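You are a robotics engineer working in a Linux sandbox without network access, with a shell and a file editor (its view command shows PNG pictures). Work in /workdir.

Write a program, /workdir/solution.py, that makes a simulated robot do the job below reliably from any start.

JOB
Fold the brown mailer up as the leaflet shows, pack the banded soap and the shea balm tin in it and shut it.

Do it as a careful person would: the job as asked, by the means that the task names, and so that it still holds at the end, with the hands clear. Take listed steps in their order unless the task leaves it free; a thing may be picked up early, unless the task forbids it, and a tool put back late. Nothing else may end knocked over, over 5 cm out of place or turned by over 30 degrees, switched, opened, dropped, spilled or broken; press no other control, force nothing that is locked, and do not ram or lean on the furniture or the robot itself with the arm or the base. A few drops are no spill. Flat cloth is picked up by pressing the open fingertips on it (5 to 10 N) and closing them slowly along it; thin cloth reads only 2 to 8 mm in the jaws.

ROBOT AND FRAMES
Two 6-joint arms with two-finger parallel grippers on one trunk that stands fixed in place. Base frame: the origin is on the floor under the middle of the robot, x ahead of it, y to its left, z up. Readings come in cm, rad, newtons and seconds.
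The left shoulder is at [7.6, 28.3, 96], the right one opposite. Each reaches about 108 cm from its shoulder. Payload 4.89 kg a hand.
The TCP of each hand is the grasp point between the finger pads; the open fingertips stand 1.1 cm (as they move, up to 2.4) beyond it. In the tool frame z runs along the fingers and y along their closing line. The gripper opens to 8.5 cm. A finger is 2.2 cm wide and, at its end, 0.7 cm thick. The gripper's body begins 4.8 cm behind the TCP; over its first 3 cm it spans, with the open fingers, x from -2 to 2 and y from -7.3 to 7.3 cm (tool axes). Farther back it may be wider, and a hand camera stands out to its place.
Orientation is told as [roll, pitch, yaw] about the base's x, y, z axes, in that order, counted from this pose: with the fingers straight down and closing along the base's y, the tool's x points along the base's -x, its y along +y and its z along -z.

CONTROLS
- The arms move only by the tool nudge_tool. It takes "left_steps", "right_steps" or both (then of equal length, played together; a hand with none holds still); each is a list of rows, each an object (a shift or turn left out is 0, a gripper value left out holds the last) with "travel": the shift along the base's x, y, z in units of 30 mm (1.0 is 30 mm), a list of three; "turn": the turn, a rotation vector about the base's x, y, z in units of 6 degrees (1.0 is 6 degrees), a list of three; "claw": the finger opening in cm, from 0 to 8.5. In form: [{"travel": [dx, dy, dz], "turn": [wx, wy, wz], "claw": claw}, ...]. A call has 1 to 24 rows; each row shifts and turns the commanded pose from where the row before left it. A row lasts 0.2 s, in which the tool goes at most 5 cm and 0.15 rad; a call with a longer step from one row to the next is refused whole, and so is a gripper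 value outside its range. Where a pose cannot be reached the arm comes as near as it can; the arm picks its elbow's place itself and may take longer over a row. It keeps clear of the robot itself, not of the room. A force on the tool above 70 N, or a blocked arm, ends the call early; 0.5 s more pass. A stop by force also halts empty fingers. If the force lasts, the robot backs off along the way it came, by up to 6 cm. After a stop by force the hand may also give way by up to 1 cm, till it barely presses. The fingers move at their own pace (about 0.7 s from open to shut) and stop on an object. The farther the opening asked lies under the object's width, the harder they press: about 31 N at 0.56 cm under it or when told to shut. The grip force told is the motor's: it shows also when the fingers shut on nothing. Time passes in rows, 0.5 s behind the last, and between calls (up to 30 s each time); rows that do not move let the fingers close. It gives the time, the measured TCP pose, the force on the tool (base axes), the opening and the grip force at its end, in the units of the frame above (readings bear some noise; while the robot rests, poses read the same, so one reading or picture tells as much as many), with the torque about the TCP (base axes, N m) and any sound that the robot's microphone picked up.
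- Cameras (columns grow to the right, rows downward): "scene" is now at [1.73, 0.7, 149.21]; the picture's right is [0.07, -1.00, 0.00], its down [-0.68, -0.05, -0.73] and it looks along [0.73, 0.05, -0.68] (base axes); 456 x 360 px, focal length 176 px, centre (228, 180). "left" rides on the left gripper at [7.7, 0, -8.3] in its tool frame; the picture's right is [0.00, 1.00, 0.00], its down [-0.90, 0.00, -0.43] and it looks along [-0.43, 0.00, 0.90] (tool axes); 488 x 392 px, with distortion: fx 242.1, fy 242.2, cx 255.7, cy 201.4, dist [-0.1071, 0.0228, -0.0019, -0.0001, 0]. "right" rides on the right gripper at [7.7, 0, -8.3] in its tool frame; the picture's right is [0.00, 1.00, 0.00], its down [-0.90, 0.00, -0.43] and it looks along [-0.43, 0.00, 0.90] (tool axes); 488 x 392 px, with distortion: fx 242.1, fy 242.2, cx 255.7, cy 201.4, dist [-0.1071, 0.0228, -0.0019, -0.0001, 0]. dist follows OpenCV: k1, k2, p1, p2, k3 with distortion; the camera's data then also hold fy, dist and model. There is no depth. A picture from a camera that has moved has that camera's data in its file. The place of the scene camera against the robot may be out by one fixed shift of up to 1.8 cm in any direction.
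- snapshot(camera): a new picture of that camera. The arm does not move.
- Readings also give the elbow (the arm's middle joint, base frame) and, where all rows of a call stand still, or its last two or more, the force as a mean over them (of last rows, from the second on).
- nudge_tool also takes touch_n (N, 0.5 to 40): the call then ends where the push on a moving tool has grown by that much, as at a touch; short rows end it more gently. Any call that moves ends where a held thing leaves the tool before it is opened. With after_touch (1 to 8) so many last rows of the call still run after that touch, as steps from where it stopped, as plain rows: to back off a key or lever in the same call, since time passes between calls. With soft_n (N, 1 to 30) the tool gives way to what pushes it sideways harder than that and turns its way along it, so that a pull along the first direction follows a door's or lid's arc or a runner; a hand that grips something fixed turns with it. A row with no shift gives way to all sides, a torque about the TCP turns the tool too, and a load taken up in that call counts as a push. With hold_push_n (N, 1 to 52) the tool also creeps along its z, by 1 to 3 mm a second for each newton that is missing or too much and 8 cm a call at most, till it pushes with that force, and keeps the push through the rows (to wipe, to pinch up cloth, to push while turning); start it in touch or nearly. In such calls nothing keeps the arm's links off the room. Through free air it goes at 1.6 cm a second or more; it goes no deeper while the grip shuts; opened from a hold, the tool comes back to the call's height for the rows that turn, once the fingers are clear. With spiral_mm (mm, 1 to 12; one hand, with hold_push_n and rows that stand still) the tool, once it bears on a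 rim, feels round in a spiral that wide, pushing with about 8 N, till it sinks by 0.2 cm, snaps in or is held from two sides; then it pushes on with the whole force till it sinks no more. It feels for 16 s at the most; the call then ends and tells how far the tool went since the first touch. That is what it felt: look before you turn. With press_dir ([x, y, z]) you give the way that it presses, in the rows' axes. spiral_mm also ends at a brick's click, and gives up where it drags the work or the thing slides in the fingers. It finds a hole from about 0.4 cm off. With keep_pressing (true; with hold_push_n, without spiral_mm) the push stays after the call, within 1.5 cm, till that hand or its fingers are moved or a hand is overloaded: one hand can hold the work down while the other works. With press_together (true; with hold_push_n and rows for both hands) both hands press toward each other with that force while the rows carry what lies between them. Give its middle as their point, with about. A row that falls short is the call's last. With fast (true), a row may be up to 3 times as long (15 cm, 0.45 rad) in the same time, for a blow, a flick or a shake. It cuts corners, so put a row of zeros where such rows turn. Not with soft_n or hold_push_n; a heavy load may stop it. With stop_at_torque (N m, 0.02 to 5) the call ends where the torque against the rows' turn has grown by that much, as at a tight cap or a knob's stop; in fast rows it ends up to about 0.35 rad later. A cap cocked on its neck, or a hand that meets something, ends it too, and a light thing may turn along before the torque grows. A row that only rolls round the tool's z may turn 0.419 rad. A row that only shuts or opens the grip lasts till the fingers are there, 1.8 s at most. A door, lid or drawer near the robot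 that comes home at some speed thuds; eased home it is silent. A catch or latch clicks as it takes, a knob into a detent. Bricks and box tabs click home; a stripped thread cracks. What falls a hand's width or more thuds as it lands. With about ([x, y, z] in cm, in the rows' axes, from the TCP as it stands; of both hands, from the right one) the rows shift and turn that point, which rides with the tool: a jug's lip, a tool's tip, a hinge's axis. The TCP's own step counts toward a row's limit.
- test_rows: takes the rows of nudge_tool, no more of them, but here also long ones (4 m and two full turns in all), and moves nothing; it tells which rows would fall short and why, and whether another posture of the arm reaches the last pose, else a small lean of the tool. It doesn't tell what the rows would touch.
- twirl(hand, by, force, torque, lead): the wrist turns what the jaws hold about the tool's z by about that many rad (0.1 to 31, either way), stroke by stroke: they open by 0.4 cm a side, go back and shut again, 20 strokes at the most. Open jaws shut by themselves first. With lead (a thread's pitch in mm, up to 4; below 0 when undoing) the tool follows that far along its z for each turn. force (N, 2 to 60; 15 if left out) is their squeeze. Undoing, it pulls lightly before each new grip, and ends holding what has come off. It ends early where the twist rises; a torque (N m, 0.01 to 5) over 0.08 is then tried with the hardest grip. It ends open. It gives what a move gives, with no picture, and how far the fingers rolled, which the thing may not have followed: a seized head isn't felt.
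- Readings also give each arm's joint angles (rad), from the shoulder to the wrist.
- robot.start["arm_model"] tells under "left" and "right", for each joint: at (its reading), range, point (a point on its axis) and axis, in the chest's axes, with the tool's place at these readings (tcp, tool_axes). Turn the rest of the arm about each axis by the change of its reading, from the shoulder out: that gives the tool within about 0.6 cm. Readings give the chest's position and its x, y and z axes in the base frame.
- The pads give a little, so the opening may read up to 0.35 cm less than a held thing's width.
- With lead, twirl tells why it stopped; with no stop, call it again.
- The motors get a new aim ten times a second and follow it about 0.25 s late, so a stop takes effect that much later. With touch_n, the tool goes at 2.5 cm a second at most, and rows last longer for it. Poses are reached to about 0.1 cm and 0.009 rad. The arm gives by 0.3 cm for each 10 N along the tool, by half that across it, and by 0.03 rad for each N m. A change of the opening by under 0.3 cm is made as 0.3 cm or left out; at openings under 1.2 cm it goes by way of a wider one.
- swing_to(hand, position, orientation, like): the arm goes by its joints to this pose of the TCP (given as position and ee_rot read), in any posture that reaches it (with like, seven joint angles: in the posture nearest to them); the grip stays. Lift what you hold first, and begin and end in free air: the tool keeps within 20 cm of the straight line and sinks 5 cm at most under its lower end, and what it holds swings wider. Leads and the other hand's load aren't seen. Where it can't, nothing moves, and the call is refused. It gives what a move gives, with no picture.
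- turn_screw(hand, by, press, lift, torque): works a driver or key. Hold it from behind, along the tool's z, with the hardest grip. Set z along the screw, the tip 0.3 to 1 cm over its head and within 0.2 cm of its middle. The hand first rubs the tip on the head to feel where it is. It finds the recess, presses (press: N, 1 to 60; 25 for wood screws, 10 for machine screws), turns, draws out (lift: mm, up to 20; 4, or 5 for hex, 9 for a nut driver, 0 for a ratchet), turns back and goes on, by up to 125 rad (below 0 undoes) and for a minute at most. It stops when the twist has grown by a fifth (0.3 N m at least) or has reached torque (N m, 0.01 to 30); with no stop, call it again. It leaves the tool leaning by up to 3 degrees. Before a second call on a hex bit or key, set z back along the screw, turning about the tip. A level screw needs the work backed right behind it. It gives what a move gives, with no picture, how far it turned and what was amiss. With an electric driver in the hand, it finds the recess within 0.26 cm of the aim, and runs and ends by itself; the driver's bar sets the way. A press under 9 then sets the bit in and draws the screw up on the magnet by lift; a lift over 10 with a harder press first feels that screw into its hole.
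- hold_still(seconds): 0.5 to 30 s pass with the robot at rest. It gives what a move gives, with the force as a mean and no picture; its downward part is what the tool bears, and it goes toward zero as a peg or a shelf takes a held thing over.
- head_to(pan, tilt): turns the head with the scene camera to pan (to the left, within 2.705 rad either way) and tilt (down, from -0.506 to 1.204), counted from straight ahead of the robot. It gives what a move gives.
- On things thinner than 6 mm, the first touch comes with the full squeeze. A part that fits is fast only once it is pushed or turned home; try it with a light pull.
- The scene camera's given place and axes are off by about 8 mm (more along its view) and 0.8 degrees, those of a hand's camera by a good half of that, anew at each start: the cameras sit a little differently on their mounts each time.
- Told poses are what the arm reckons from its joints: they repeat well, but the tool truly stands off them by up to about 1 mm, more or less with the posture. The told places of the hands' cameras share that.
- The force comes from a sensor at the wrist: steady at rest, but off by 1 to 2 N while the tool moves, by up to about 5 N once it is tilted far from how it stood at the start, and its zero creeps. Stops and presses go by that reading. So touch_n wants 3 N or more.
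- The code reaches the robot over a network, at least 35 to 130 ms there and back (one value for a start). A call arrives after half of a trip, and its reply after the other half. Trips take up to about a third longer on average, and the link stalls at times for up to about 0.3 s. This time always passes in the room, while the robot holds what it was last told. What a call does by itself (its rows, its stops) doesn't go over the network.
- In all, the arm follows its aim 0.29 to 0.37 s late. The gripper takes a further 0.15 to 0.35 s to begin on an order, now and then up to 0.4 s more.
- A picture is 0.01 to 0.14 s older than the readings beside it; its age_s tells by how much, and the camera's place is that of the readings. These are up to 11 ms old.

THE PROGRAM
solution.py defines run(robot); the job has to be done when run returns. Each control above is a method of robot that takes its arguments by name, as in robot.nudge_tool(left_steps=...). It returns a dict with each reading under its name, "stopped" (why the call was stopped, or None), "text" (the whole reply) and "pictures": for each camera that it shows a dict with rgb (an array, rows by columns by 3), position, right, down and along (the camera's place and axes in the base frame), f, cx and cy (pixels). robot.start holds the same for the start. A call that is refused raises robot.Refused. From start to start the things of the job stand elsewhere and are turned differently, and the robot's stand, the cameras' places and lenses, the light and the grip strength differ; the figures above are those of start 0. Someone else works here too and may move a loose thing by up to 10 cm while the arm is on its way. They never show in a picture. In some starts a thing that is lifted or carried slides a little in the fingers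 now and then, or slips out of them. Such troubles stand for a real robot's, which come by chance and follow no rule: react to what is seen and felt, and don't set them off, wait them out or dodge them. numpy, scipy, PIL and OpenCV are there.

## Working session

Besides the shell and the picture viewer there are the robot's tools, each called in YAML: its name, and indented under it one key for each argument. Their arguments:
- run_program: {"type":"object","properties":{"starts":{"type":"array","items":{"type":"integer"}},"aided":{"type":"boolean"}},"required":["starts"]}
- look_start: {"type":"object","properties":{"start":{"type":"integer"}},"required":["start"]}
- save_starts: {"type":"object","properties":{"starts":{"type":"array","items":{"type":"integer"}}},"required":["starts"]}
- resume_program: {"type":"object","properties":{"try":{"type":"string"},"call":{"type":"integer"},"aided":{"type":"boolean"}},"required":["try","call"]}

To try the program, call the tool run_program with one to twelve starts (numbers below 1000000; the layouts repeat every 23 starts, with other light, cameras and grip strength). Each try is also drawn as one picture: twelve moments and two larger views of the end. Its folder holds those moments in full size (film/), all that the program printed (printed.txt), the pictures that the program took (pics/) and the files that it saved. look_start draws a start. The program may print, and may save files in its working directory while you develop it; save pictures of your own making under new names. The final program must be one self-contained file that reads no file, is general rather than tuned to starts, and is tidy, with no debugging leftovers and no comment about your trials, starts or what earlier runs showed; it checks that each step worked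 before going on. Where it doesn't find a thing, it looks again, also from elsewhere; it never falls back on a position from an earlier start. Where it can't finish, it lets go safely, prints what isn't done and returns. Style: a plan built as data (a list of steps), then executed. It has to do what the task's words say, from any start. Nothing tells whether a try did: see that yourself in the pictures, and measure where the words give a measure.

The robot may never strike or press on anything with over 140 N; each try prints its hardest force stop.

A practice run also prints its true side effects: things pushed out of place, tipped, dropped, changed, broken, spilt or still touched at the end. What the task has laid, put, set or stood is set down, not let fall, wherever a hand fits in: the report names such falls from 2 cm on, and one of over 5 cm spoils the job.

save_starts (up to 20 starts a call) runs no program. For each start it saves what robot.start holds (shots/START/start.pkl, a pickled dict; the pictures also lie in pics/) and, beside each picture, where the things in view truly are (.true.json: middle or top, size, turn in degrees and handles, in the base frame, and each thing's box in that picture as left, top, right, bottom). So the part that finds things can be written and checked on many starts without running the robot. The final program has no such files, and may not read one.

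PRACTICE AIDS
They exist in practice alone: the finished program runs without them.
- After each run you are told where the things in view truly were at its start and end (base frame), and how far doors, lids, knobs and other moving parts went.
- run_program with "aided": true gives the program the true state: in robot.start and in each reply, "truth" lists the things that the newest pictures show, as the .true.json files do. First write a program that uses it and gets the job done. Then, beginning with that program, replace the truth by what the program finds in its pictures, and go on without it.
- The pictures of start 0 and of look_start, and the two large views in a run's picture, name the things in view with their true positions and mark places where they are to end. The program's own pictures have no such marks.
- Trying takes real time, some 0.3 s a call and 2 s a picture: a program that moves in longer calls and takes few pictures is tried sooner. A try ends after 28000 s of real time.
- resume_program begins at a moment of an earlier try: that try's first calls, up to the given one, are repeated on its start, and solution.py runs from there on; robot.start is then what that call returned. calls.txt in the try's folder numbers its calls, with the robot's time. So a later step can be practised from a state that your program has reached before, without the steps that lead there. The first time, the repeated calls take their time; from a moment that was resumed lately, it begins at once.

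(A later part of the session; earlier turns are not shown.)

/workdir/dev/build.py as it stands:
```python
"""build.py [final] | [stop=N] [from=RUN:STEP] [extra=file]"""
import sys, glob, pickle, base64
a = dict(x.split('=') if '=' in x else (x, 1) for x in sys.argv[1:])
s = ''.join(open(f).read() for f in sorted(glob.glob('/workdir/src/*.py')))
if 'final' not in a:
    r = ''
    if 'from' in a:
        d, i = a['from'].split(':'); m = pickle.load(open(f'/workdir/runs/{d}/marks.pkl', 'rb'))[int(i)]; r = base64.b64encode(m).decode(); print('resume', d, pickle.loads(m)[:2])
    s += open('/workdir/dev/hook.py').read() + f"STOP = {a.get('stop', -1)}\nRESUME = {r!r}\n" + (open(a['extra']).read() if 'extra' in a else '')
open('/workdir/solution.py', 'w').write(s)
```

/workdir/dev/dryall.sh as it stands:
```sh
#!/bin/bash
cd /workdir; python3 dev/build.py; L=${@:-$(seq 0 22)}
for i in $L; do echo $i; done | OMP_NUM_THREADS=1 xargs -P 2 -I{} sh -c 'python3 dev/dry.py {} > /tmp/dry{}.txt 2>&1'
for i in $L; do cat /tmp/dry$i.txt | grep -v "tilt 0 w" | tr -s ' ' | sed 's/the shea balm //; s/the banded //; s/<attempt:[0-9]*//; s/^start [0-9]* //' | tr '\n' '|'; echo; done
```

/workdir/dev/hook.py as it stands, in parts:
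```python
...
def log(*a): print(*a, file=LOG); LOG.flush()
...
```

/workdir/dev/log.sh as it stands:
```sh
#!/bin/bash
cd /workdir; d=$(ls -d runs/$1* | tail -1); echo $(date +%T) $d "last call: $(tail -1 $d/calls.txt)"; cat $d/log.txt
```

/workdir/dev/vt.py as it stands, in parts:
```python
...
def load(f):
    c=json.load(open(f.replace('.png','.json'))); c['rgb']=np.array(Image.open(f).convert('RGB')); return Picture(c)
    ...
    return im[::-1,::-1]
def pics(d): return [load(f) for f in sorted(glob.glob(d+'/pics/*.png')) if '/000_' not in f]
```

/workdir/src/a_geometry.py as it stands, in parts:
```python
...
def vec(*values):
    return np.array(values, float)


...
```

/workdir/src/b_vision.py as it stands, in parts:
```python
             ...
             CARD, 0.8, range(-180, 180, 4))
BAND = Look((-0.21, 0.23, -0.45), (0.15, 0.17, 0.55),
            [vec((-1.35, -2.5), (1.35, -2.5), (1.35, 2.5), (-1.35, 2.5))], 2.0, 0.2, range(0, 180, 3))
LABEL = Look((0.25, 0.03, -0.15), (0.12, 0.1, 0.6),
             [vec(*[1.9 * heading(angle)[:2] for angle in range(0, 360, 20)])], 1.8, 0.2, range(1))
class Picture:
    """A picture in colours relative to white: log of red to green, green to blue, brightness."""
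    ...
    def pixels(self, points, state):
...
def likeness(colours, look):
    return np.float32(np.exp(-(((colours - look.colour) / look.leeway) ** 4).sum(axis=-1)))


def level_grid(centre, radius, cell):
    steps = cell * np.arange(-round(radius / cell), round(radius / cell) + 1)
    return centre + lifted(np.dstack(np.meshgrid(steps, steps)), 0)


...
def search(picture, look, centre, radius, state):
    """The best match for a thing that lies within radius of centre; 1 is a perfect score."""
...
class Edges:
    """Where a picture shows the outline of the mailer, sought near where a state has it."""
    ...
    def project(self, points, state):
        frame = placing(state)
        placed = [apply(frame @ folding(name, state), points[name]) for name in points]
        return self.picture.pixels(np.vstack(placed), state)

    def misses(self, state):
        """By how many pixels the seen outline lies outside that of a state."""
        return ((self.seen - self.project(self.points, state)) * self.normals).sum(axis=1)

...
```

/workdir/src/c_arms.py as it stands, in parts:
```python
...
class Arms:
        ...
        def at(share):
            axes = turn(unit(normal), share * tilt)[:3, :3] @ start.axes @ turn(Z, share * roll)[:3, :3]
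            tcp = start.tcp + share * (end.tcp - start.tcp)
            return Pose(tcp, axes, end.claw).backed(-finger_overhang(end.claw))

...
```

View /workdir/v/a.png

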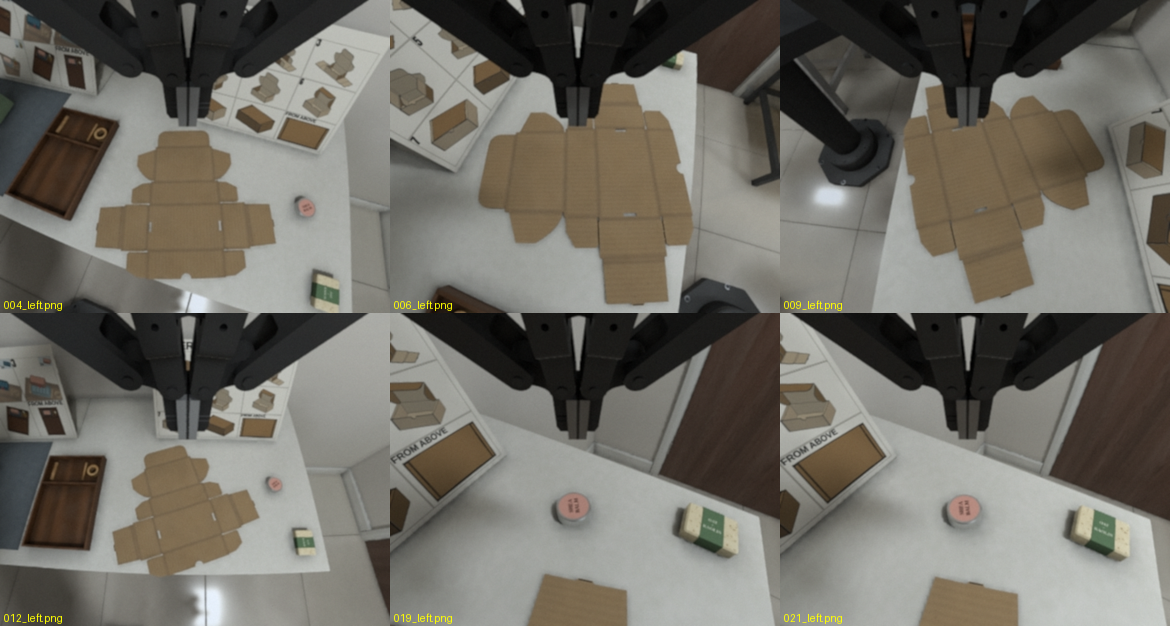

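```bash
cd /workdir && cat > dev/sh.py <<'E'
import sys, glob, pickle
for f in sorted(glob.glob('/workdir/src/*.py')): exec(open(f).read())
from PIL import Image, ImageDraw
np.set_printoptions(precision=2,suppress=True,linewidth=200)
def shots(run=''):
    return pickle.load(open(sorted(glob.glob(f'/workdir/runs/{run}*'))[-1 if not run or '_' not in run else 0]+'/shots.pkl','rb'))
def overlay(p,state,s=2):
    im=cv2.resize(np.ascontiguousarray(p.shot['rgb']),None,fx=s,fy=s,interpolation=cv2.INTER_CUBIC); e=Edges(p,state,3); q=e.project(e.points,state); ok=e.found&(abs(e.misses(state))<2.5)
    for a,v,f in zip(q,e.visible,ok):
        if v: cv2.circle(im,tuple(int(t) for t in np.round((a+.5)*s-.5)),1,(0,255,0) if f else (255,0,0),-1)
    return im[::-1,::-1]
def sheet(ims,cols=3,scale=1,names=None):
    ims=[Image.fromarray(np.ascontiguousarray(i)).convert('RGB') for i in ims]; w,h=[int(x*scale) for x in ims[0].size]; cols=min(cols,len(ims))
    W=Image.new('RGB',(w*cols,h*((len(ims)+cols-1)//cols)))
    for j,im in enumerate(ims):
        im=im.resize((w,h),Image.LANCZOS)
        if names: ImageDraw.Draw(im).text((4,h-14),str(names[j]),fill=(255,255,0))
        W.paste(im,(w*(j%cols),h*(j//cols)))
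    W.save('/workdir/v/a.png')
E
python3 - <<'E'
exec(open('dev/sh.py').read())
S=[s for s in shots() if s['n']==18][0]; p=Picture(S['shot']); c=vec(*S['truth']['shea balm tin']['centre'][:2],74)
print(search(p,LABEL,c,12,S['state']),c, p.at(level_grid(c+1.8*Z,1.4,0.2),S['state']).reshape(-1,3).mean(0))
sheet([S['shot']['rgb'][::-1,::-1],np.uint8(255*likeness(p.colours,LABEL))[::-1,::-1]])
E
```

```text
Find(score=0.30768096446990967, place=array([102.2,  15.3,  74. ]), yaw=0) [102.   15.3  74. ] [ 0.31  0.08 -0.77]
```

View /workdir/v/a.png

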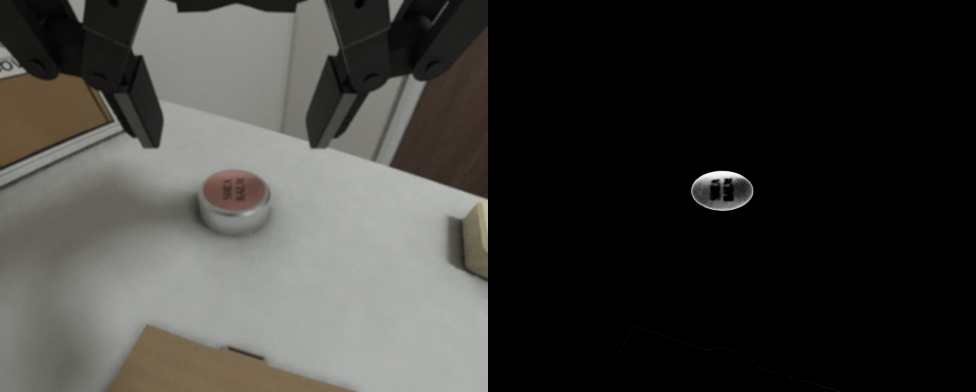

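```bash
cd /workdir && sed -i 's/BAND = Look((-0.21, 0.23, -0.45), (0.15, 0.17, 0.55),/BAND = Look((-0.25, 0.25, -0.75), (0.18, 0.18, 0.85),/; s/LABEL = Look((0.25, 0.03, -0.15), (0.12, 0.1, 0.6),/LABEL = Look((0.28, 0.05, -0.45), (0.14, 0.1, 0.85),/' src/b_vision.py && cat > dev/t3.py <<'E'
exec(open('/workdir/dev/sh.py').read())
import json
def load(f):
    c=json.load(open(f.replace('.png','.json'))); c['rgb']=np.array(Image.open(f).convert('RGB')); return Picture(c)
for d in sorted(glob.glob('runs/042*')):
    P=[load(f) for f in sorted(glob.glob(d+'/pics/*.png')) if '/000_' not in f]; o=[]
    for look,k in ((BAND,4),(LABEL,5)):
        p=P[0]; c=p.told[:3,3]+p.told[:3,2]*(74-p.told[2,3])/p.told[2,2]
        f=search(p,look,c,46,{}); g=search(P[k],look,f.place,12,{})
        q=Picture(p.shot); px=q.pixels(f.place+2*Z,{}); cv2.circle(q.colours,tuple(int(v) for v in px),22,(0,0,0),-1)
        o+=[f.score,g.score,search(q,look,c,46,{}).score]
    print(d,np.array(o))
E
python3 dev/t3.py; python3 dev/build.py from=043_start8:2
```

```text
runs/042_start0 [0.78 0.87 0.01 0.83 0.87 0.06]
runs/042_start12 [0.   0.   0.   0.88 0.92 0.12]
runs/042_start15 [0.76 0.8  0.   0.8  0.83 0.17]
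runs/042_start16 [0.74 0.82 0.   0.84 0.88 0.17]
runs/042_start21 [0.78 0.88 0.   0.9  0.9  0.11]
runs/042_start22 [0.83 0.87 0.   0.87 0.9  0.05]
runs/042_start7 [0.77 0.86 0.09 0.88 0.91 0.09]
runs/042_start9 [0.79 0.85 0.   0.84 0.9  0.17]
resume 043_start8 ('clear the tin away', 12)
```

resume_program:
  try: "043_start8"
  call: 12
  aided: true

```text
start 8: the program ran to its end; ended at 542 s after 216 calls; force stops 0; side effects: none; picture: runs/044_start8/film.png
truly, at the start (base frame, cm): brown mailer middle [74.2, 25.9, 74.1], turned -27.0 degrees; banded soap middle [93.9, -1.0, 75.0], turned -136.0 degrees; brown mailer inside top [74.4, 26.2, 74.3], turned -27.0 degrees; shea balm tin middle [102.0, 15.3, 74.9], turned -10.0 degrees; brown mailer left back ear middle [68.2, 37.8, 74.1], turned to 0.0 degrees (shut 90.0, open 0.0); brown mailer left inner wall middle [58.0, 34.0, 74.1], turned to -0.0 degrees (shut 90.0, open 0.0); gift tray middle [53.0, 56.6, 75.4], turned -45.0 degrees; brown mailer left lid wing middle [72.6, 44.6, 74.1], turned to 0.0 degrees (shut 90.0, open 0.0); brown mailer left wall top middle [60.8, 32.6, 74.1], turned to -0.0 degrees (shut 90.0, open 0.0); brown mailer left outer wall middle [63.7, 31.2, 74.1], turned to -0.0 degrees (shut 90.0, open 0.0); brown mailer back wall middle [77.8, 33.1, 74.1], turned to -0.0 degrees (shut 90.0, open 0.0); brown mailer left front ear middle [61.1, 23.6, 74.1], turned to -0.0 degrees (shut 90.0, open 0.0); brown mailer lid middle [81.4, 40.1, 74.1], turned to -0.0 degrees (shut 90.0, open 0.0); brown mailer tuck flap middle [84.8, 46.8, 74.1], turned to -0.0 degrees (shut 90.0, open 0.0); brown mailer front wall middle [70.6, 18.7, 74.1], turned to 0.0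 degrees (shut 90.0, open 0.0); brown mailer right lid wing middle [90.2, 35.7, 74.1], turned to 0.0 degrees (shut 90.0, open 0.0)
truly, at the end (base frame, cm): brown mailer right wall top middle [76.0, 14.6, 80.0], turned to 88.6 degrees (shut 90.0, open 0.0); brown mailer right outer wall middle [76.1, 14.3, 77.1], turned to 89.5 degrees (shut 90.0, open 0.0); brown mailer right inner wall middle [75.9, 14.9, 77.1], turned to 90.6 degrees (shut 90.0, open 0.0); brown mailer left wall top middle [71.4, 31.0, 79.9], turned to 92.4 degrees (shut 90.0, open 0.0); brown mailer lid middle [73.8, 22.8, 79.8], turned to 90.2 degrees (shut 90.0, open 0.0); brown mailer tuck flap middle [69.0, 21.4, 77.2], turned to 89.3 degrees (shut 90.0, open 0.0); brown mailer front wall middle [68.7, 21.3, 77.0], turned to 89.4 degrees (shut 90.0, open 0.0); brown mailer left lid wing middle [71.7, 30.1, 77.7], turned to 92.1 degrees (shut 90.0, open 0.0); brown mailer left inner wall middle [71.5, 30.6, 77.1], turned to 86.9 degrees (shut 90.0, open 0.0); brown mailer left outer wall middle [71.3, 31.3, 77.1], turned to 89.5 degrees (shut 90.0, open 0.0); brown mailer back wall middle [78.6, 24.2, 77.1], turned to 91.0 degrees (shut 90.0, open 0.0); gift tray middle [53.0, 56.6, 75.4], turned -45.0 degrees
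truly, parts that move: brown mailer left back ear turns from 90 (shut) to 0 (open) degrees: 0 at the start, -77.2 to 156.4 on the way, 89.5 at the end; brown mailer left inner wall turns from 90 (shut) to 0 (open) degrees: -0 at the start, -0 to 108.4 on the way, 86.9 at the end; brown mailer left lid wing turns from 90 (shut) to 0 (open) degrees: 0 at the start, -6.3 to 158.1 on the way, 92.1 at the end; brown mailer left wall top turns from 90 (shut) to 0 (open) degrees: -0 at the start, -0 to 98.1 on the way, 92.4 at the end; brown mailer left outer wall turns from 90 (shut) to 0 (open) degrees: -0 at the start, -0.1 to 90.5 on the way, 89.5 at the end; brown mailer back wall turns from 90 (shut) to 0 (open) degrees: -0 at the start, -3.9 to 160.7 on the way, 91 at the end; brown mailer left front ear turns from 90 (shut) to 0 (open) degrees: -0 at the start, -12.2 to 157.1 on the way, 89.4 at the end; brown mailer lid turns from 90 (shut) to 0 (open) degrees: -0 at the start, -47.1 to 90.2 on the way, 90.2 at the end
clear the tin away: the shea balm tin is not in the fingers
```

```bash
cd /workdir && dev/log.sh | grep -v "snap$" | cut -c1-170
```

```text
11:29:26 runs/044_start8 last call: 228 541.6 s snapshot
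== 2 clear the tin away (call 12)
#13 look:6:656 N(26.1 2.2 16.6) soap(29.8 -15.0 1.0 y71 t0) tin(29.6 3.2 0.9 y17 t0)
#15 look:6:656 N(26.1 2.5 16.6)
#17 pick_u:863 N(28.6 2.9 6.2) w7.41
#19 pick_u:867 N(30.3 3.4 1.5) w7.41 tin(26.3 9.5 0.9 y16 t0)
#20 pick_u:868 N(30.6 3.5 0.7) w3.29
PRINT clear the tin away: the shea balm tin is not in the fingers
#21 withdr:1297 N(30.5 3.4 1.0) w5.29
#22 withdr:1299 N(28.1 2.7 11.5) w5.29
#23 look:6:656 N(25.9 2.4 16.5)
#25 look:6:656 N(23.0 8.5 16.6)
#27 pick_u:863 N(25.8 9.2 6.1) w7.43
#29 pick_u:867 N(27.1 9.6 1.4) w7.43
#30 pick_u:868 N(27.4 9.7 0.8) w4.60
#31 carry_:880 N(-10.0 33.5 3.6) w4.60 tin(-10.6 32.7 3.7 y46 t0)
#32 carry_:882 N(-9.9 33.5 0.8) w4.60 tin(-10.7 32.8 0.9 y46 t0) touch
#33 carry_:883 N(-10.0 33.5 0.9) w5.63
#34 carry_:884 N(-12.2 31.3 9.4) w5.63
== 3 clear the soap away (call 35)
#36 look:6:656 N(27.0 -15.1 16.8)
#38 look:6:656 N(27.4 -15.1 16.8)
#40 pick_u:863 N(28.9 -14.9 6.1) w8.49
#42 pick_u:867 N(30.2 -15.2 1.3) w8.49
#43 pick_u:868 N(30.4 -15.3 0.8) w6.65
#44 carry_:880 N(-6.1 25.7 3.7) w6.60 soap(-6.7 25.5 3.8 y109 t1)
#45 carry_:880 N(-19.3 40.6 3.6) w6.60 soap(-19.8 40.3 3.7 y122 t2)
#46 carry_:882 N(-19.2 40.7 1.0) w6.60 soap(-19.8 40.3 1.1 y122 t2) touch
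#47 carry_:883 N(-19.3 40.6 1.3) w7.59
#48 carry_:884 N(-22.0 38.9 9.7) w7.59
== 4 slide the mailer to the table's edge (call 49)
#50 look:6:656 N(0.0 2.4 36.4)
#52 slide_:1001 N(13.4 -0.4 0.3) n[-0 2 5] OFF(-1.2 -1.7 y-10 t0)
#53 slide_:1001 N(10.7 -8.1 6.0) OFF(-2.6 -3.9 y-21 t0)
#54 look:6:656 N(-0.0 2.5 36.5)
#56 slide_:1001 N(-12.0 -2.9 0.2) n[-2 -2 6] OFF(2.5 2.4 y-1 t0)
#57 slide_:1001 N(-10.5 -1.1 6.0) OFF(4.2 4.0 y-2 t0)
#58 look:6:656 N(0.0 2.5 36.4)
#60 slide_:1001 N(13.6 -0.3 0.3) n[-0 3 5] OFF(-1.0 -1.8 y-9 t0)
#61 slide_:1001 N(12.7 -4.1 6.0) OFF(-1.7 -3.0 y-15 t0)
#62 look:6:656 N(0.0 2.7 36.5)
#64 slide_:1001 N(-13.7 -5.0 0.0) OFF(0.9 0.9 y-0 t0)
#65 slide_:1001 N(-13.6 -5.0 6.0)
#66 look:6:656 N(0.0 2.5 36.4)
#68 slide_:1001 N(14.1 1.9 0.3) n[-3 -0 5] OFF(-0.8 -1.4 y-8 t0)
#69 slide_:1001 N(14.1 2.0 6.0)
#70 look:6:656 N(-0.0 2.5 36.5)
== 5 raise the back wall (call 71)
#72 raise_:1094 N(-14.2 16.3 4.7) w7.57 F(7.0 -9.4 1.8) OFF(0.1 0.0 y0 t0)
#73 raise_:1096 F(7.0 -9.4 0.2) f[-3 1 3] OFF(0.2 -0.3 y1 t14) F=-3 ro=2
#74 raise_:1097 N(-9.2 16.3 4.6) w7.57 f[-3 1 2]
#75 raise_:1098 N(-9.1 16.3 4.6) w0.28 f[-2 1 4] OFF(0.1 -0.3 y2 t10) F=-8 B=-4 L=-2 ro=4 lw=32
#76 raise_:1099 N(-9.1 16.3 1.4) w0.28 F(7.0 -9.4 2.6) OFF(0.2 -0.3 y1 t1) F=-1 B=-0 L=1 ro=1 lw=39
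#77 press_:1014 F(2.6 -4.0 1.8)
#78 press_:1015 F(2.6 -4.0 1.2) f[-2 -2 22] F=1 B=2
#79 raise_:1102 N(-9.6 -2.4 8.6) w0.28 n[6 -13 24] f[-10 3 20] OFF(-0.2 -0.2 y1 t0) B=127 L=9 lw=-6
#80 raise_:1103 N(-9.5 6.9 11.1) w0.28 n[4 6 17] f[-10 2 21] B=76 L=-0 lw=25
#81 raise_:1104 N(-9.6 6.9 11.1) w4.00 f[-9 1 22] B=72 lw=9
#82 raise_:1105 N(-14.6 5.8 15.5) w4.00 f[-8 1 21] B=60 lw=8
== 6 crease the back wall (call 82)
#83 crease:1115 N(-4.2 11.9 3.5) f[-8 1 21] L=1
#84 crease:1116 N(-4.2 0.6 1.9) n[-0 -1 26] f[-8 1 20] B=160 L=-20 T=-2 lbe=-73 rbe=-73
#85 crease:1117 n[0 -1 25] f[-7 2 20] lbe=-77 rbe=-77
#86 crease:1118 N(-16.2 10.4 9.6) f[-7 -0 21] B=97 L=-8 lbe=-44 rbe=-44
#87 crease:1120 N(-22.1 -2.0 16.0) F(8.5 -14.0 3.0) OFF(0.0 -0.2 y1 t0)
#88 look:6:656 N(-7.4 -6.9 26.4)
== 7 raise the front wall (call 89)
#90 press_:1014 N(-0.1 2.5 1.5) OFF(-0.0 0.1 y1 t0) B=94
#91 press_:1015 N(-0.1 2.5 0.6) n[-2 -2 20]
#92 raise_:1134 n[-1 -3 20] F(5.1 -9.5 -2.5)
#93 raise_:1135 n[-0 3 19] F(5.0 -1.7 2.9) f[-1 -9 8] OFF(0.0 0.2 y2 t0) F=142 lfe=-12 rfe=-12
#94 raise_:1136 n[-1 2 20] F(10.1 -13.8 9.9) F=72 lfe=-2 rfe=-2
#95 raise_:1138 N(-8.1 -2.6 12.6)
#96 look:6:656 N(-7.4 -6.9 26.5)
== 8 hold the front wall (call 97)
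#98 pinch::1020 F(3.9 -5.7 3.4) w4.00 OFF(-0.0 0.1 y1 t0)
#99 pinch::1021 F(3.9 -5.2 3.5) w0.28 OFF(0.2 -0.0 y0 t0) F=90 B=92
#100 pinch::1023 F(3.9 -5.2 3.5) w0.28 f[-2 -3 12]
== 9 fold the near ears in (call 100)
#101 fold_e:1150 N(-7.7 -1.4 1.7) f[-3 -2 12] lfe=113
#102 fold_e:1150 N(-5.6 -2.5 1.7) n[-3 2 2] f[-1 -2 12] lfe=157
#103 fold_e:1151 f[-2 -2 12]
#104 fold_e:1152 N(-16.3 -2.5 4.7) f[0 -2 11] lfe=92
#105 fold_e:1150 N(-5.6 2.9 1.7) f[-1 -1 12] B=87 lbe=156
#106 fold_e:1151 f[-2 -0 11] lbe=155
#107 fold_e:1152 N(-16.5 2.8 4.8) f[-1 -0 10] B=86 lbe=90
#108 look:6:656 N(-7.5 -6.7 26.5) f[-1 -0 11]
== 10 roll and lock the near side (call 109)
#110 roll_s:1168 N(-22.5 0.2 2.8) w4.55 n[3 3 9] F(4.4 -5.3 4.0) w0.32 f[-2 -1 3] OFF(0.3 -0.1 y1 t7) F=93 ro=3
#111 roll_s:1169 N(-16.3 0.2 2.7) w4.65
#112 roll_s:1170 F(3.9 -5.3 3.5) w0.28 f[1 -2 12] OFF(0.2 -0.1 y1 t0) F=90 lo=10 lt=6 li=5 ro=1
#113 roll_s:1171 N(-6.2 0.2 10.8) w4.67 n[-4 1 1] f[1 -1 12] lo=90 lt=11 li=8
#114 roll_s:1172 N(-21.6 0.1 4.8) w4.65 f[1 -2 13] lo=43 lt=1 li=1
#115 roll_s:1174 N(-10.5 0.1 6.7) w4.65 f[-1 -2 13] lo=89
#116 roll_s:1175 N(-7.6 0.1 6.6) w4.76 n[-4 2 3] f[-0 -1 12] lt=32 li=12
#117 roll_s:1176 N(-6.7 0.1 5.0) w4.65 f[-0 -1 11] lt=96 li=9
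#118 roll_s:1177 N(-7.4 0.1 1.2) w2.97 f[0 -1 12] lt=98 li=59
#119 roll_s:1178 N(-7.7 0.0 1.2) w2.53 n[5 -2 -0] f[-2 -0 12] li=64 lfe=89
#120 roll_s:1179 N(-8.2 0.1 1.3) w1.68 f[-4 1 11] OFF(-0.0 -0.0 y1 t0) lt=76 li=95
#121 roll_s:1180 N(-8.5 0.1 1.4) w0.92 f[-4 1 11] lt=72 li=108
#122 roll_s:1181 N(-8.5 0.1 1.4) w3.04 f[-4 1 11] lt=78 li=101
#123 roll_s:1182 N(-8.4 0.1 7.4) w3.04 f[-4 1 12]
#124 roll_s:1183 N(-8.2 0.2 6.0) n[1 -3 13] f[-4 1 11] B=89 lt=93 li=87 heard: click
#125 roll_s:1184 N(-14.0 -4.9 11.0) f[-3 0 12]
== 11 let the front wall go (call 125)
#126 let_go:1040 F(3.8 -5.3 3.5) w0.28 f[-3 1 5]
#127 let_go:1041 F(4.0 -5.3 3.6) w4.00
#128 let_go:1043 F(18.5 -12.3 10.9) w4.00
== 12 hold the near side (call 128)
#129 pinch::1020 N(-8.5 -0.7 3.4) w4.00
#130 pinch::1021 N(-8.5 -0.6 3.3) w0.97
#131 pinch::1023 N(-8.5 -0.6 3.2) w0.97 n[-1 -0 8]
== 13 turn the far side to its hand (call 131)
#132 turn_m:1053 N(-7.0 2.0 3.3) w0.97 n[-1 1 11] OFF(1.1 -0.5 y-20 t0)
== 14 fold the far ears in (call 132)
#133 fold_e:1150 n[-1 0 11] F(10.8 -2.3 1.6) OFF(-0.1 -0.1 y1 t0) rfe=64
#134 fold_e:1150 n[-1 0 10] F(5.6 -2.7 1.6) rfe=157
#135 fold_e:1151 n[-1 -0 10]
#136 fold_e:1152 n[-1 0 10] F(16.3 -2.7 4.6) rfe=91
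#137 fold_e:1150 n[-1 0 10] F(5.6 2.7 1.5) rbe=158
#138 fold_e:1151 n[-1 0 11]
#139 fold_e:1152 n[-1 0 11] F(16.4 2.6 4.6) rbe=93
#140 look:6:656 n[-0 0 10] F(9.6 -5.5 26.4)
== 15 roll and lock the far side (call 141)
#142 roll_s:1168 N(-8.9 -0.6 3.3) w0.97 F(22.6 -0.0 2.6) w4.60 OFF(-0.1 -0.2 y-0 t7)
#143 roll_s:1169 F(16.4 -0.0 2.6) w4.60
#144 roll_s:1170 N(-8.6 -0.7 3.3) w0.97 n[-1 -1 8] OFF(-0.1 -0.2 y-0 t1) ro=9 rt=4 ri=4
#145 roll_s:1171 n[-1 -1 9] F(6.2 -0.0 10.7) w4.65 ro=90 rt=12 ri=8
#146 roll_s:1172 n[-2 0 9] F(21.5 -0.1 4.7) w4.60 ro=43 rt=1 ri=1
#147 roll_s:1174 n[-2 0 8] F(10.5 -0.1 6.5) w4.60 ro=90
#148 roll_s:1175 n[-4 0 9] F(7.7 -0.0 6.6) w4.71 rt=34 ri=11
#149 roll_s:1176 n[-2 2 8] F(6.8 -0.1 4.8) w4.65 rt=98 ri=8
#150 roll_s:1177 n[1 1 8] F(7.5 -0.1 1.1) w2.97 ri=57
#151 roll_s:1178 F(7.8 -0.1 1.2) w2.39 rt=88 ri=76 rfe=89 rbe=89 LEFT-TOOL
#152 roll_s:1178 N(-8.5 -0.6 3.2) w0.97 n[-2 3 10] F(7.8 -0.0 1.2) w2.39
#153 roll_s:1179 n[-3 0 11] F(8.2 -0.1 1.2) w1.68 rt=78 ri=102
#154 roll_s:1180 n[-2 0 11] F(8.4 -0.0 1.3) w0.92 rt=80
#155 roll_s:1181 n[-2 0 10] F(8.4 -0.1 1.4) w3.04 ri=99
#156 roll_s:1182 n[-2 0 10] F(8.4 -0.0 7.3) w3.04
#157 roll_s:1183 n[-2 1 10] F(8.1 -0.0 6.0) f[-0 -2 11] rt=89 ri=90 heard: click
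#158 roll_s:1184 n[-2 1 10] F(14.0 -5.1 10.9)
== 16 fold the far wing (call 158)
#159 fold_w:1198 n[-1 0 10] F(12.0 10.3 9.8) w4.00
#160 fold_w:1199 n[-2 -0 11] F(5.7 5.0 10.5) w4.00 rw=137
#161 fold_w:1201 n[-2 1 10] F(5.6 5.4 10.5) w1.20 rw=161
#162 fold_w:1202 n[-2 0 10]
#163 fold_w:1204 n[-2 0 10] F(19.5 -2.1 11.6) w3.96 rw=94
== 17 slide the mailer back onto the table (call 163)
#164 turn_m:1053 N(-9.5 -2.0 3.2) w0.97 n[-0 -1 10] OFF(-1.7 1.3 y20 t0)
== 18 let the near side go (call 164)
#165 let_go:1040 N(-8.4 -0.7 3.2) w0.97 OFF(0.0 -0.3 y-0 t0)
#166 let_go:1041 N(-8.4 -0.8 3.3) w4.05
#167 let_go:1043 N(-20.4 -9.1 11.6) w4.05
== 19 hold the far side (call 167)
#168 pinch::1020 F(8.4 -0.7 3.4) w3.96
#169 pinch::1021 F(8.5 -0.8 3.3) w0.97
#170 pinch::1023 F(8.5 -0.8 3.3) w0.97 f[-0 -1 9]
== 20 fold the near wing (call 170)
#171 fold_w:1198 N(-12.0 10.3 9.7) w4.05 f[-1 -1 8]
#172 fold_w:1199 N(-5.7 5.0 10.5) w4.05 n[-3 1 1] f[-1 -0 9] lw=136
#173 fold_w:1201 N(-5.6 5.3 10.5) w1.36 f[-1 -0 9] L=-10 lw=158
#174 fold_w:1202 f[-1 0 8]
#175 fold_w:1204 N(-19.4 -2.1 11.6) w4.05 f[-1 1 8] lw=92
== 21 fold the tuck flap (call 175)
#176 fold_t:1217 N(-4.0 6.8 17.8) w6.05 f[-1 -1 9]
#177 fold_t:1218 N(-4.0 6.7 17.7) w0.32 f[-2 0 8] L=-8 T=0
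#178 fold_t:1220 N(-4.0 11.3 13.5) w0.28 n[-1 2 4] f[-2 -1 9] B=87 L=-46 T=106
#179 fold_t:1221 n[-1 2 4] f[-2 1 8]
#180 fold_t:1222 N(-4.0 8.1 16.5) w0.28 f[-1 1 8] B=90 L=-26 T=63
#181 fold_t:1224 N(-4.1 4.0 22.2) w4.00 f[-1 -0 9] T=61
#182 look:6:656 N(-7.3 -7.0 26.4) f[-1 0 8]
== 22 let the far side go (call 183)
#184 let_go:1040 F(8.6 -0.2 3.3) w0.97 OFF(0.1 0.2 y0 t0)
#185 let_go:1041 F(8.6 -0.4 3.4) w4.05
#186 let_go:1043 F(20.7 -8.7 11.6) w4.05
== 23 make room for packing (call 186)
#187 rest_h:676 F(31.2 -40.2 28.0)
== 24 pack the soap (call 187)
#188 look:6:656 N(-46.3 15.7 16.9)
#190 pick_u:863 N(-46.1 13.7 6.4) w7.80
#192 pick_u:867 N(-46.0 13.7 1.2) w7.80
#193 pick_u:868 N(-46.0 13.7 0.6) w5.08
#194 carry_:880 N(0.7 -1.9 7.8) w5.08 soap(0.6 -2.0 8.1 y92 t11)
#195 carry_:880 N(2.8 0.1 3.2) w5.08 soap(2.7 0.2 3.6 y92 t12)
#196 carry_:882 N(3.2 0.2 1.4) w5.04 soap(3.1 0.2 1.8 y91 t12) touch
#197 carry_:883 N(3.2 0.2 1.6) w6.05 soap(3.0 0.1 1.3 y90 t0)
#198 carry_:884 N(1.2 0.2 10.4) w6.05
#199 pack:9:925 N(1.2 -2.8 13.4) w6.05
#200 look:6:656 N(-0.1 2.7 22.6)
== 25 pack the tin (call 201)
#202 look:6:656 N(-34.5 18.0 16.7)
#204 pick_u:863 N(-34.4 15.7 6.2) w7.43
#206 pick_u:867 N(-34.4 15.7 1.2) w7.43
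#207 pick_u:868 N(-34.4 15.7 0.5) w4.55
#208 carry_:880 N(-2.9 0.2 3.2) w4.55 tin(-2.9 0.0 3.6 y79 t12)
#209 carry_:882 N(-3.3 0.2 1.2) w4.55 tin(-3.2 -0.0 1.6 y79 t12) touch
#210 carry_:883 N(-3.3 0.2 1.4) w5.59 soap(3.6 0.0 1.3 y89 t0) tin(-3.2 -0.0 1.2 y79 t0)
#211 carry_:884 N(-1.4 0.1 10.1) w5.59
#212 pack:9:925 N(-1.3 -2.9 13.2) w5.59
#213 look:6:656 N(-0.0 2.7 22.7)
== 26 shut the lid (call 214)
#215 shut_l:1239 N(-2.9 1.8 24.0) w8.51
#216 press_:1014 F(8.9 -1.1 7.0)
#217 press_:1015 F(8.9 -1.0 6.0) f[0 -4 15]
#218 shut_l:1241 N(0.1 6.5 13.0) w8.51 f[0 -4 15] T=63
#219 shut_l:1242 N(0.1 -3.9 11.5) w8.51 f[-0 -3 14] L=47 T=61
#220 shut_l:1243 N(0.1 -1.8 9.9) w3.80 n[-1 -2 3] f[-0 -2 14] L=48 T=110
#221 shut_l:1244 N(0.1 -2.5 7.6) w3.84 f[-0 -2 13] L=65
#222 shut_l:1245 N(0.1 -3.7 7.9) w6.12 n[-1 3 2] f[1 -2 13] L=64 T=104
#223 shut_l:1246 N(0.2 -4.4 5.4) w6.05 f[0 -2 14] L=90 T=89
#224 shut_l:1247 f[0 -1 13]
#225 shut_l:1248 N(-3.9 -4.1 16.3) w6.05 f[0 -1 13]
#226 shut_l:1250 F(18.9 -9.0 16.2)
#227 look:6:656 N(-7.1 -6.9 26.4)
DONE
end F=90 ro=90 B=90 L=90 lw=92 T=89 lbe=90 rbe=89 lfe=89 rfe=89 lo=89 lt=93 li=87 rt=89 ri=90 rw=94 real 764 s
```

View /workdir/runs/044_start8/film.png

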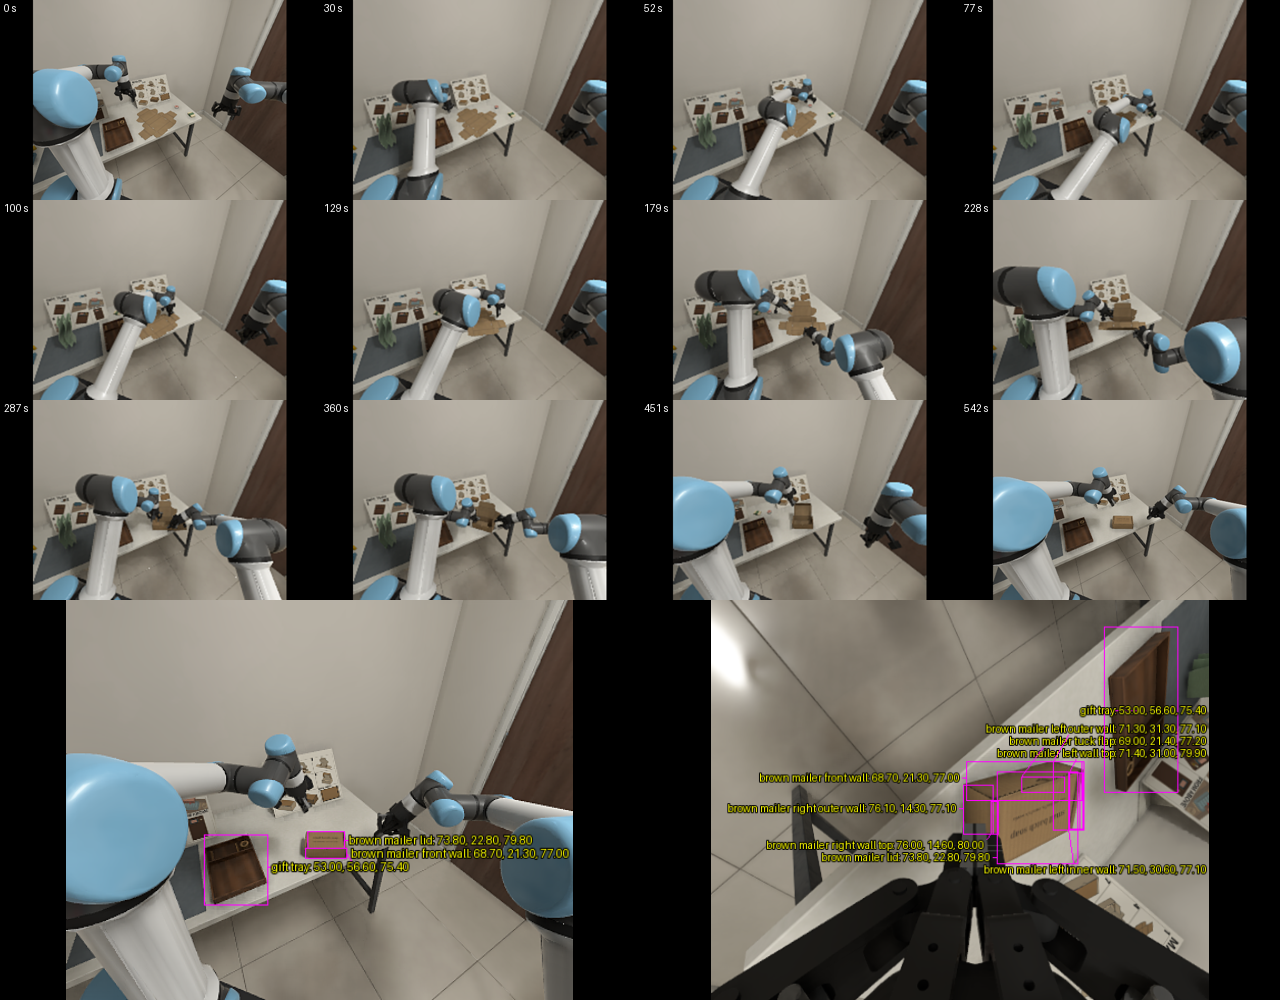

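```bash
cd /workdir
mkdir -p bak && cp -r src bak/src_044 && tail -3 runs/044_start8/calls.txt; head -16 runs/044_start8/calls.txt | tail -6
```

```text
226 539.5 s nudge_tool
227 541.6 s nudge_tool
228 541.6 s snapshot
11 30.4 s nudge_tool
12 31.8 s nudge_tool
13 35.5 s nudge_tool
14 35.6 s snapshot
15 37.0 s nudge_tool
16 37.1 s snapshot
```

```bash
cd /workdir && python3 dev/build.py && cat > dev/sum.py <<'E'
"""condensed view of runs: sum.py RUNPREFIX"""
import sys, glob, re
for d in sorted(glob.glob(f'/workdir/runs/{sys.argv[1]}*')):
    L = open(d + '/log.txt').read().split('\n'); A = {}; o = []; step = -1; off = ''
    show = {5: 'B', 6: 'B L', 7: 'F', 9: 'B lfe lbe rfe rbe', 14: 'lfe lbe rfe rbe', 16: 'lw rw', 20: 'lw rw L', 21: 'L T', 26: 'L T'}
    for l in L:
        if l.startswith(('==', 'DONE', 'FAILED')):
            if step in show: o.append(f'{step}:' + ','.join(f'{k}{A[k]}' for k in show[step].split() if k in A))
            if l.startswith('=='): step = int(l.split()[1])
            else: o.append(l + f'@{step}')
        elif l.startswith('PRINT'): o.append('"' + l[6:] + '"')
        elif l.startswith('end'): o.append(l[l.index('real'):])
        else: A.update(re.findall(r' (\w+)=(-?\d+)', l))
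    print(d.split('/')[-1], *o)
E
python3 dev/sum.py 044
```

```text
044_start8 "clear the tin away: the shea balm tin is not in the fingers" 5:B60 6:B97,L-8 7:F72 9:B86,lfe92,lbe90,rfe-2,rbe-44 14:lfe89,lbe90,rfe91,rbe93 16:lw8,rw94 20:lw92,rw94,L-10 21:L-26,T61 26:L90,T89 DONE@26 real 764 s
```

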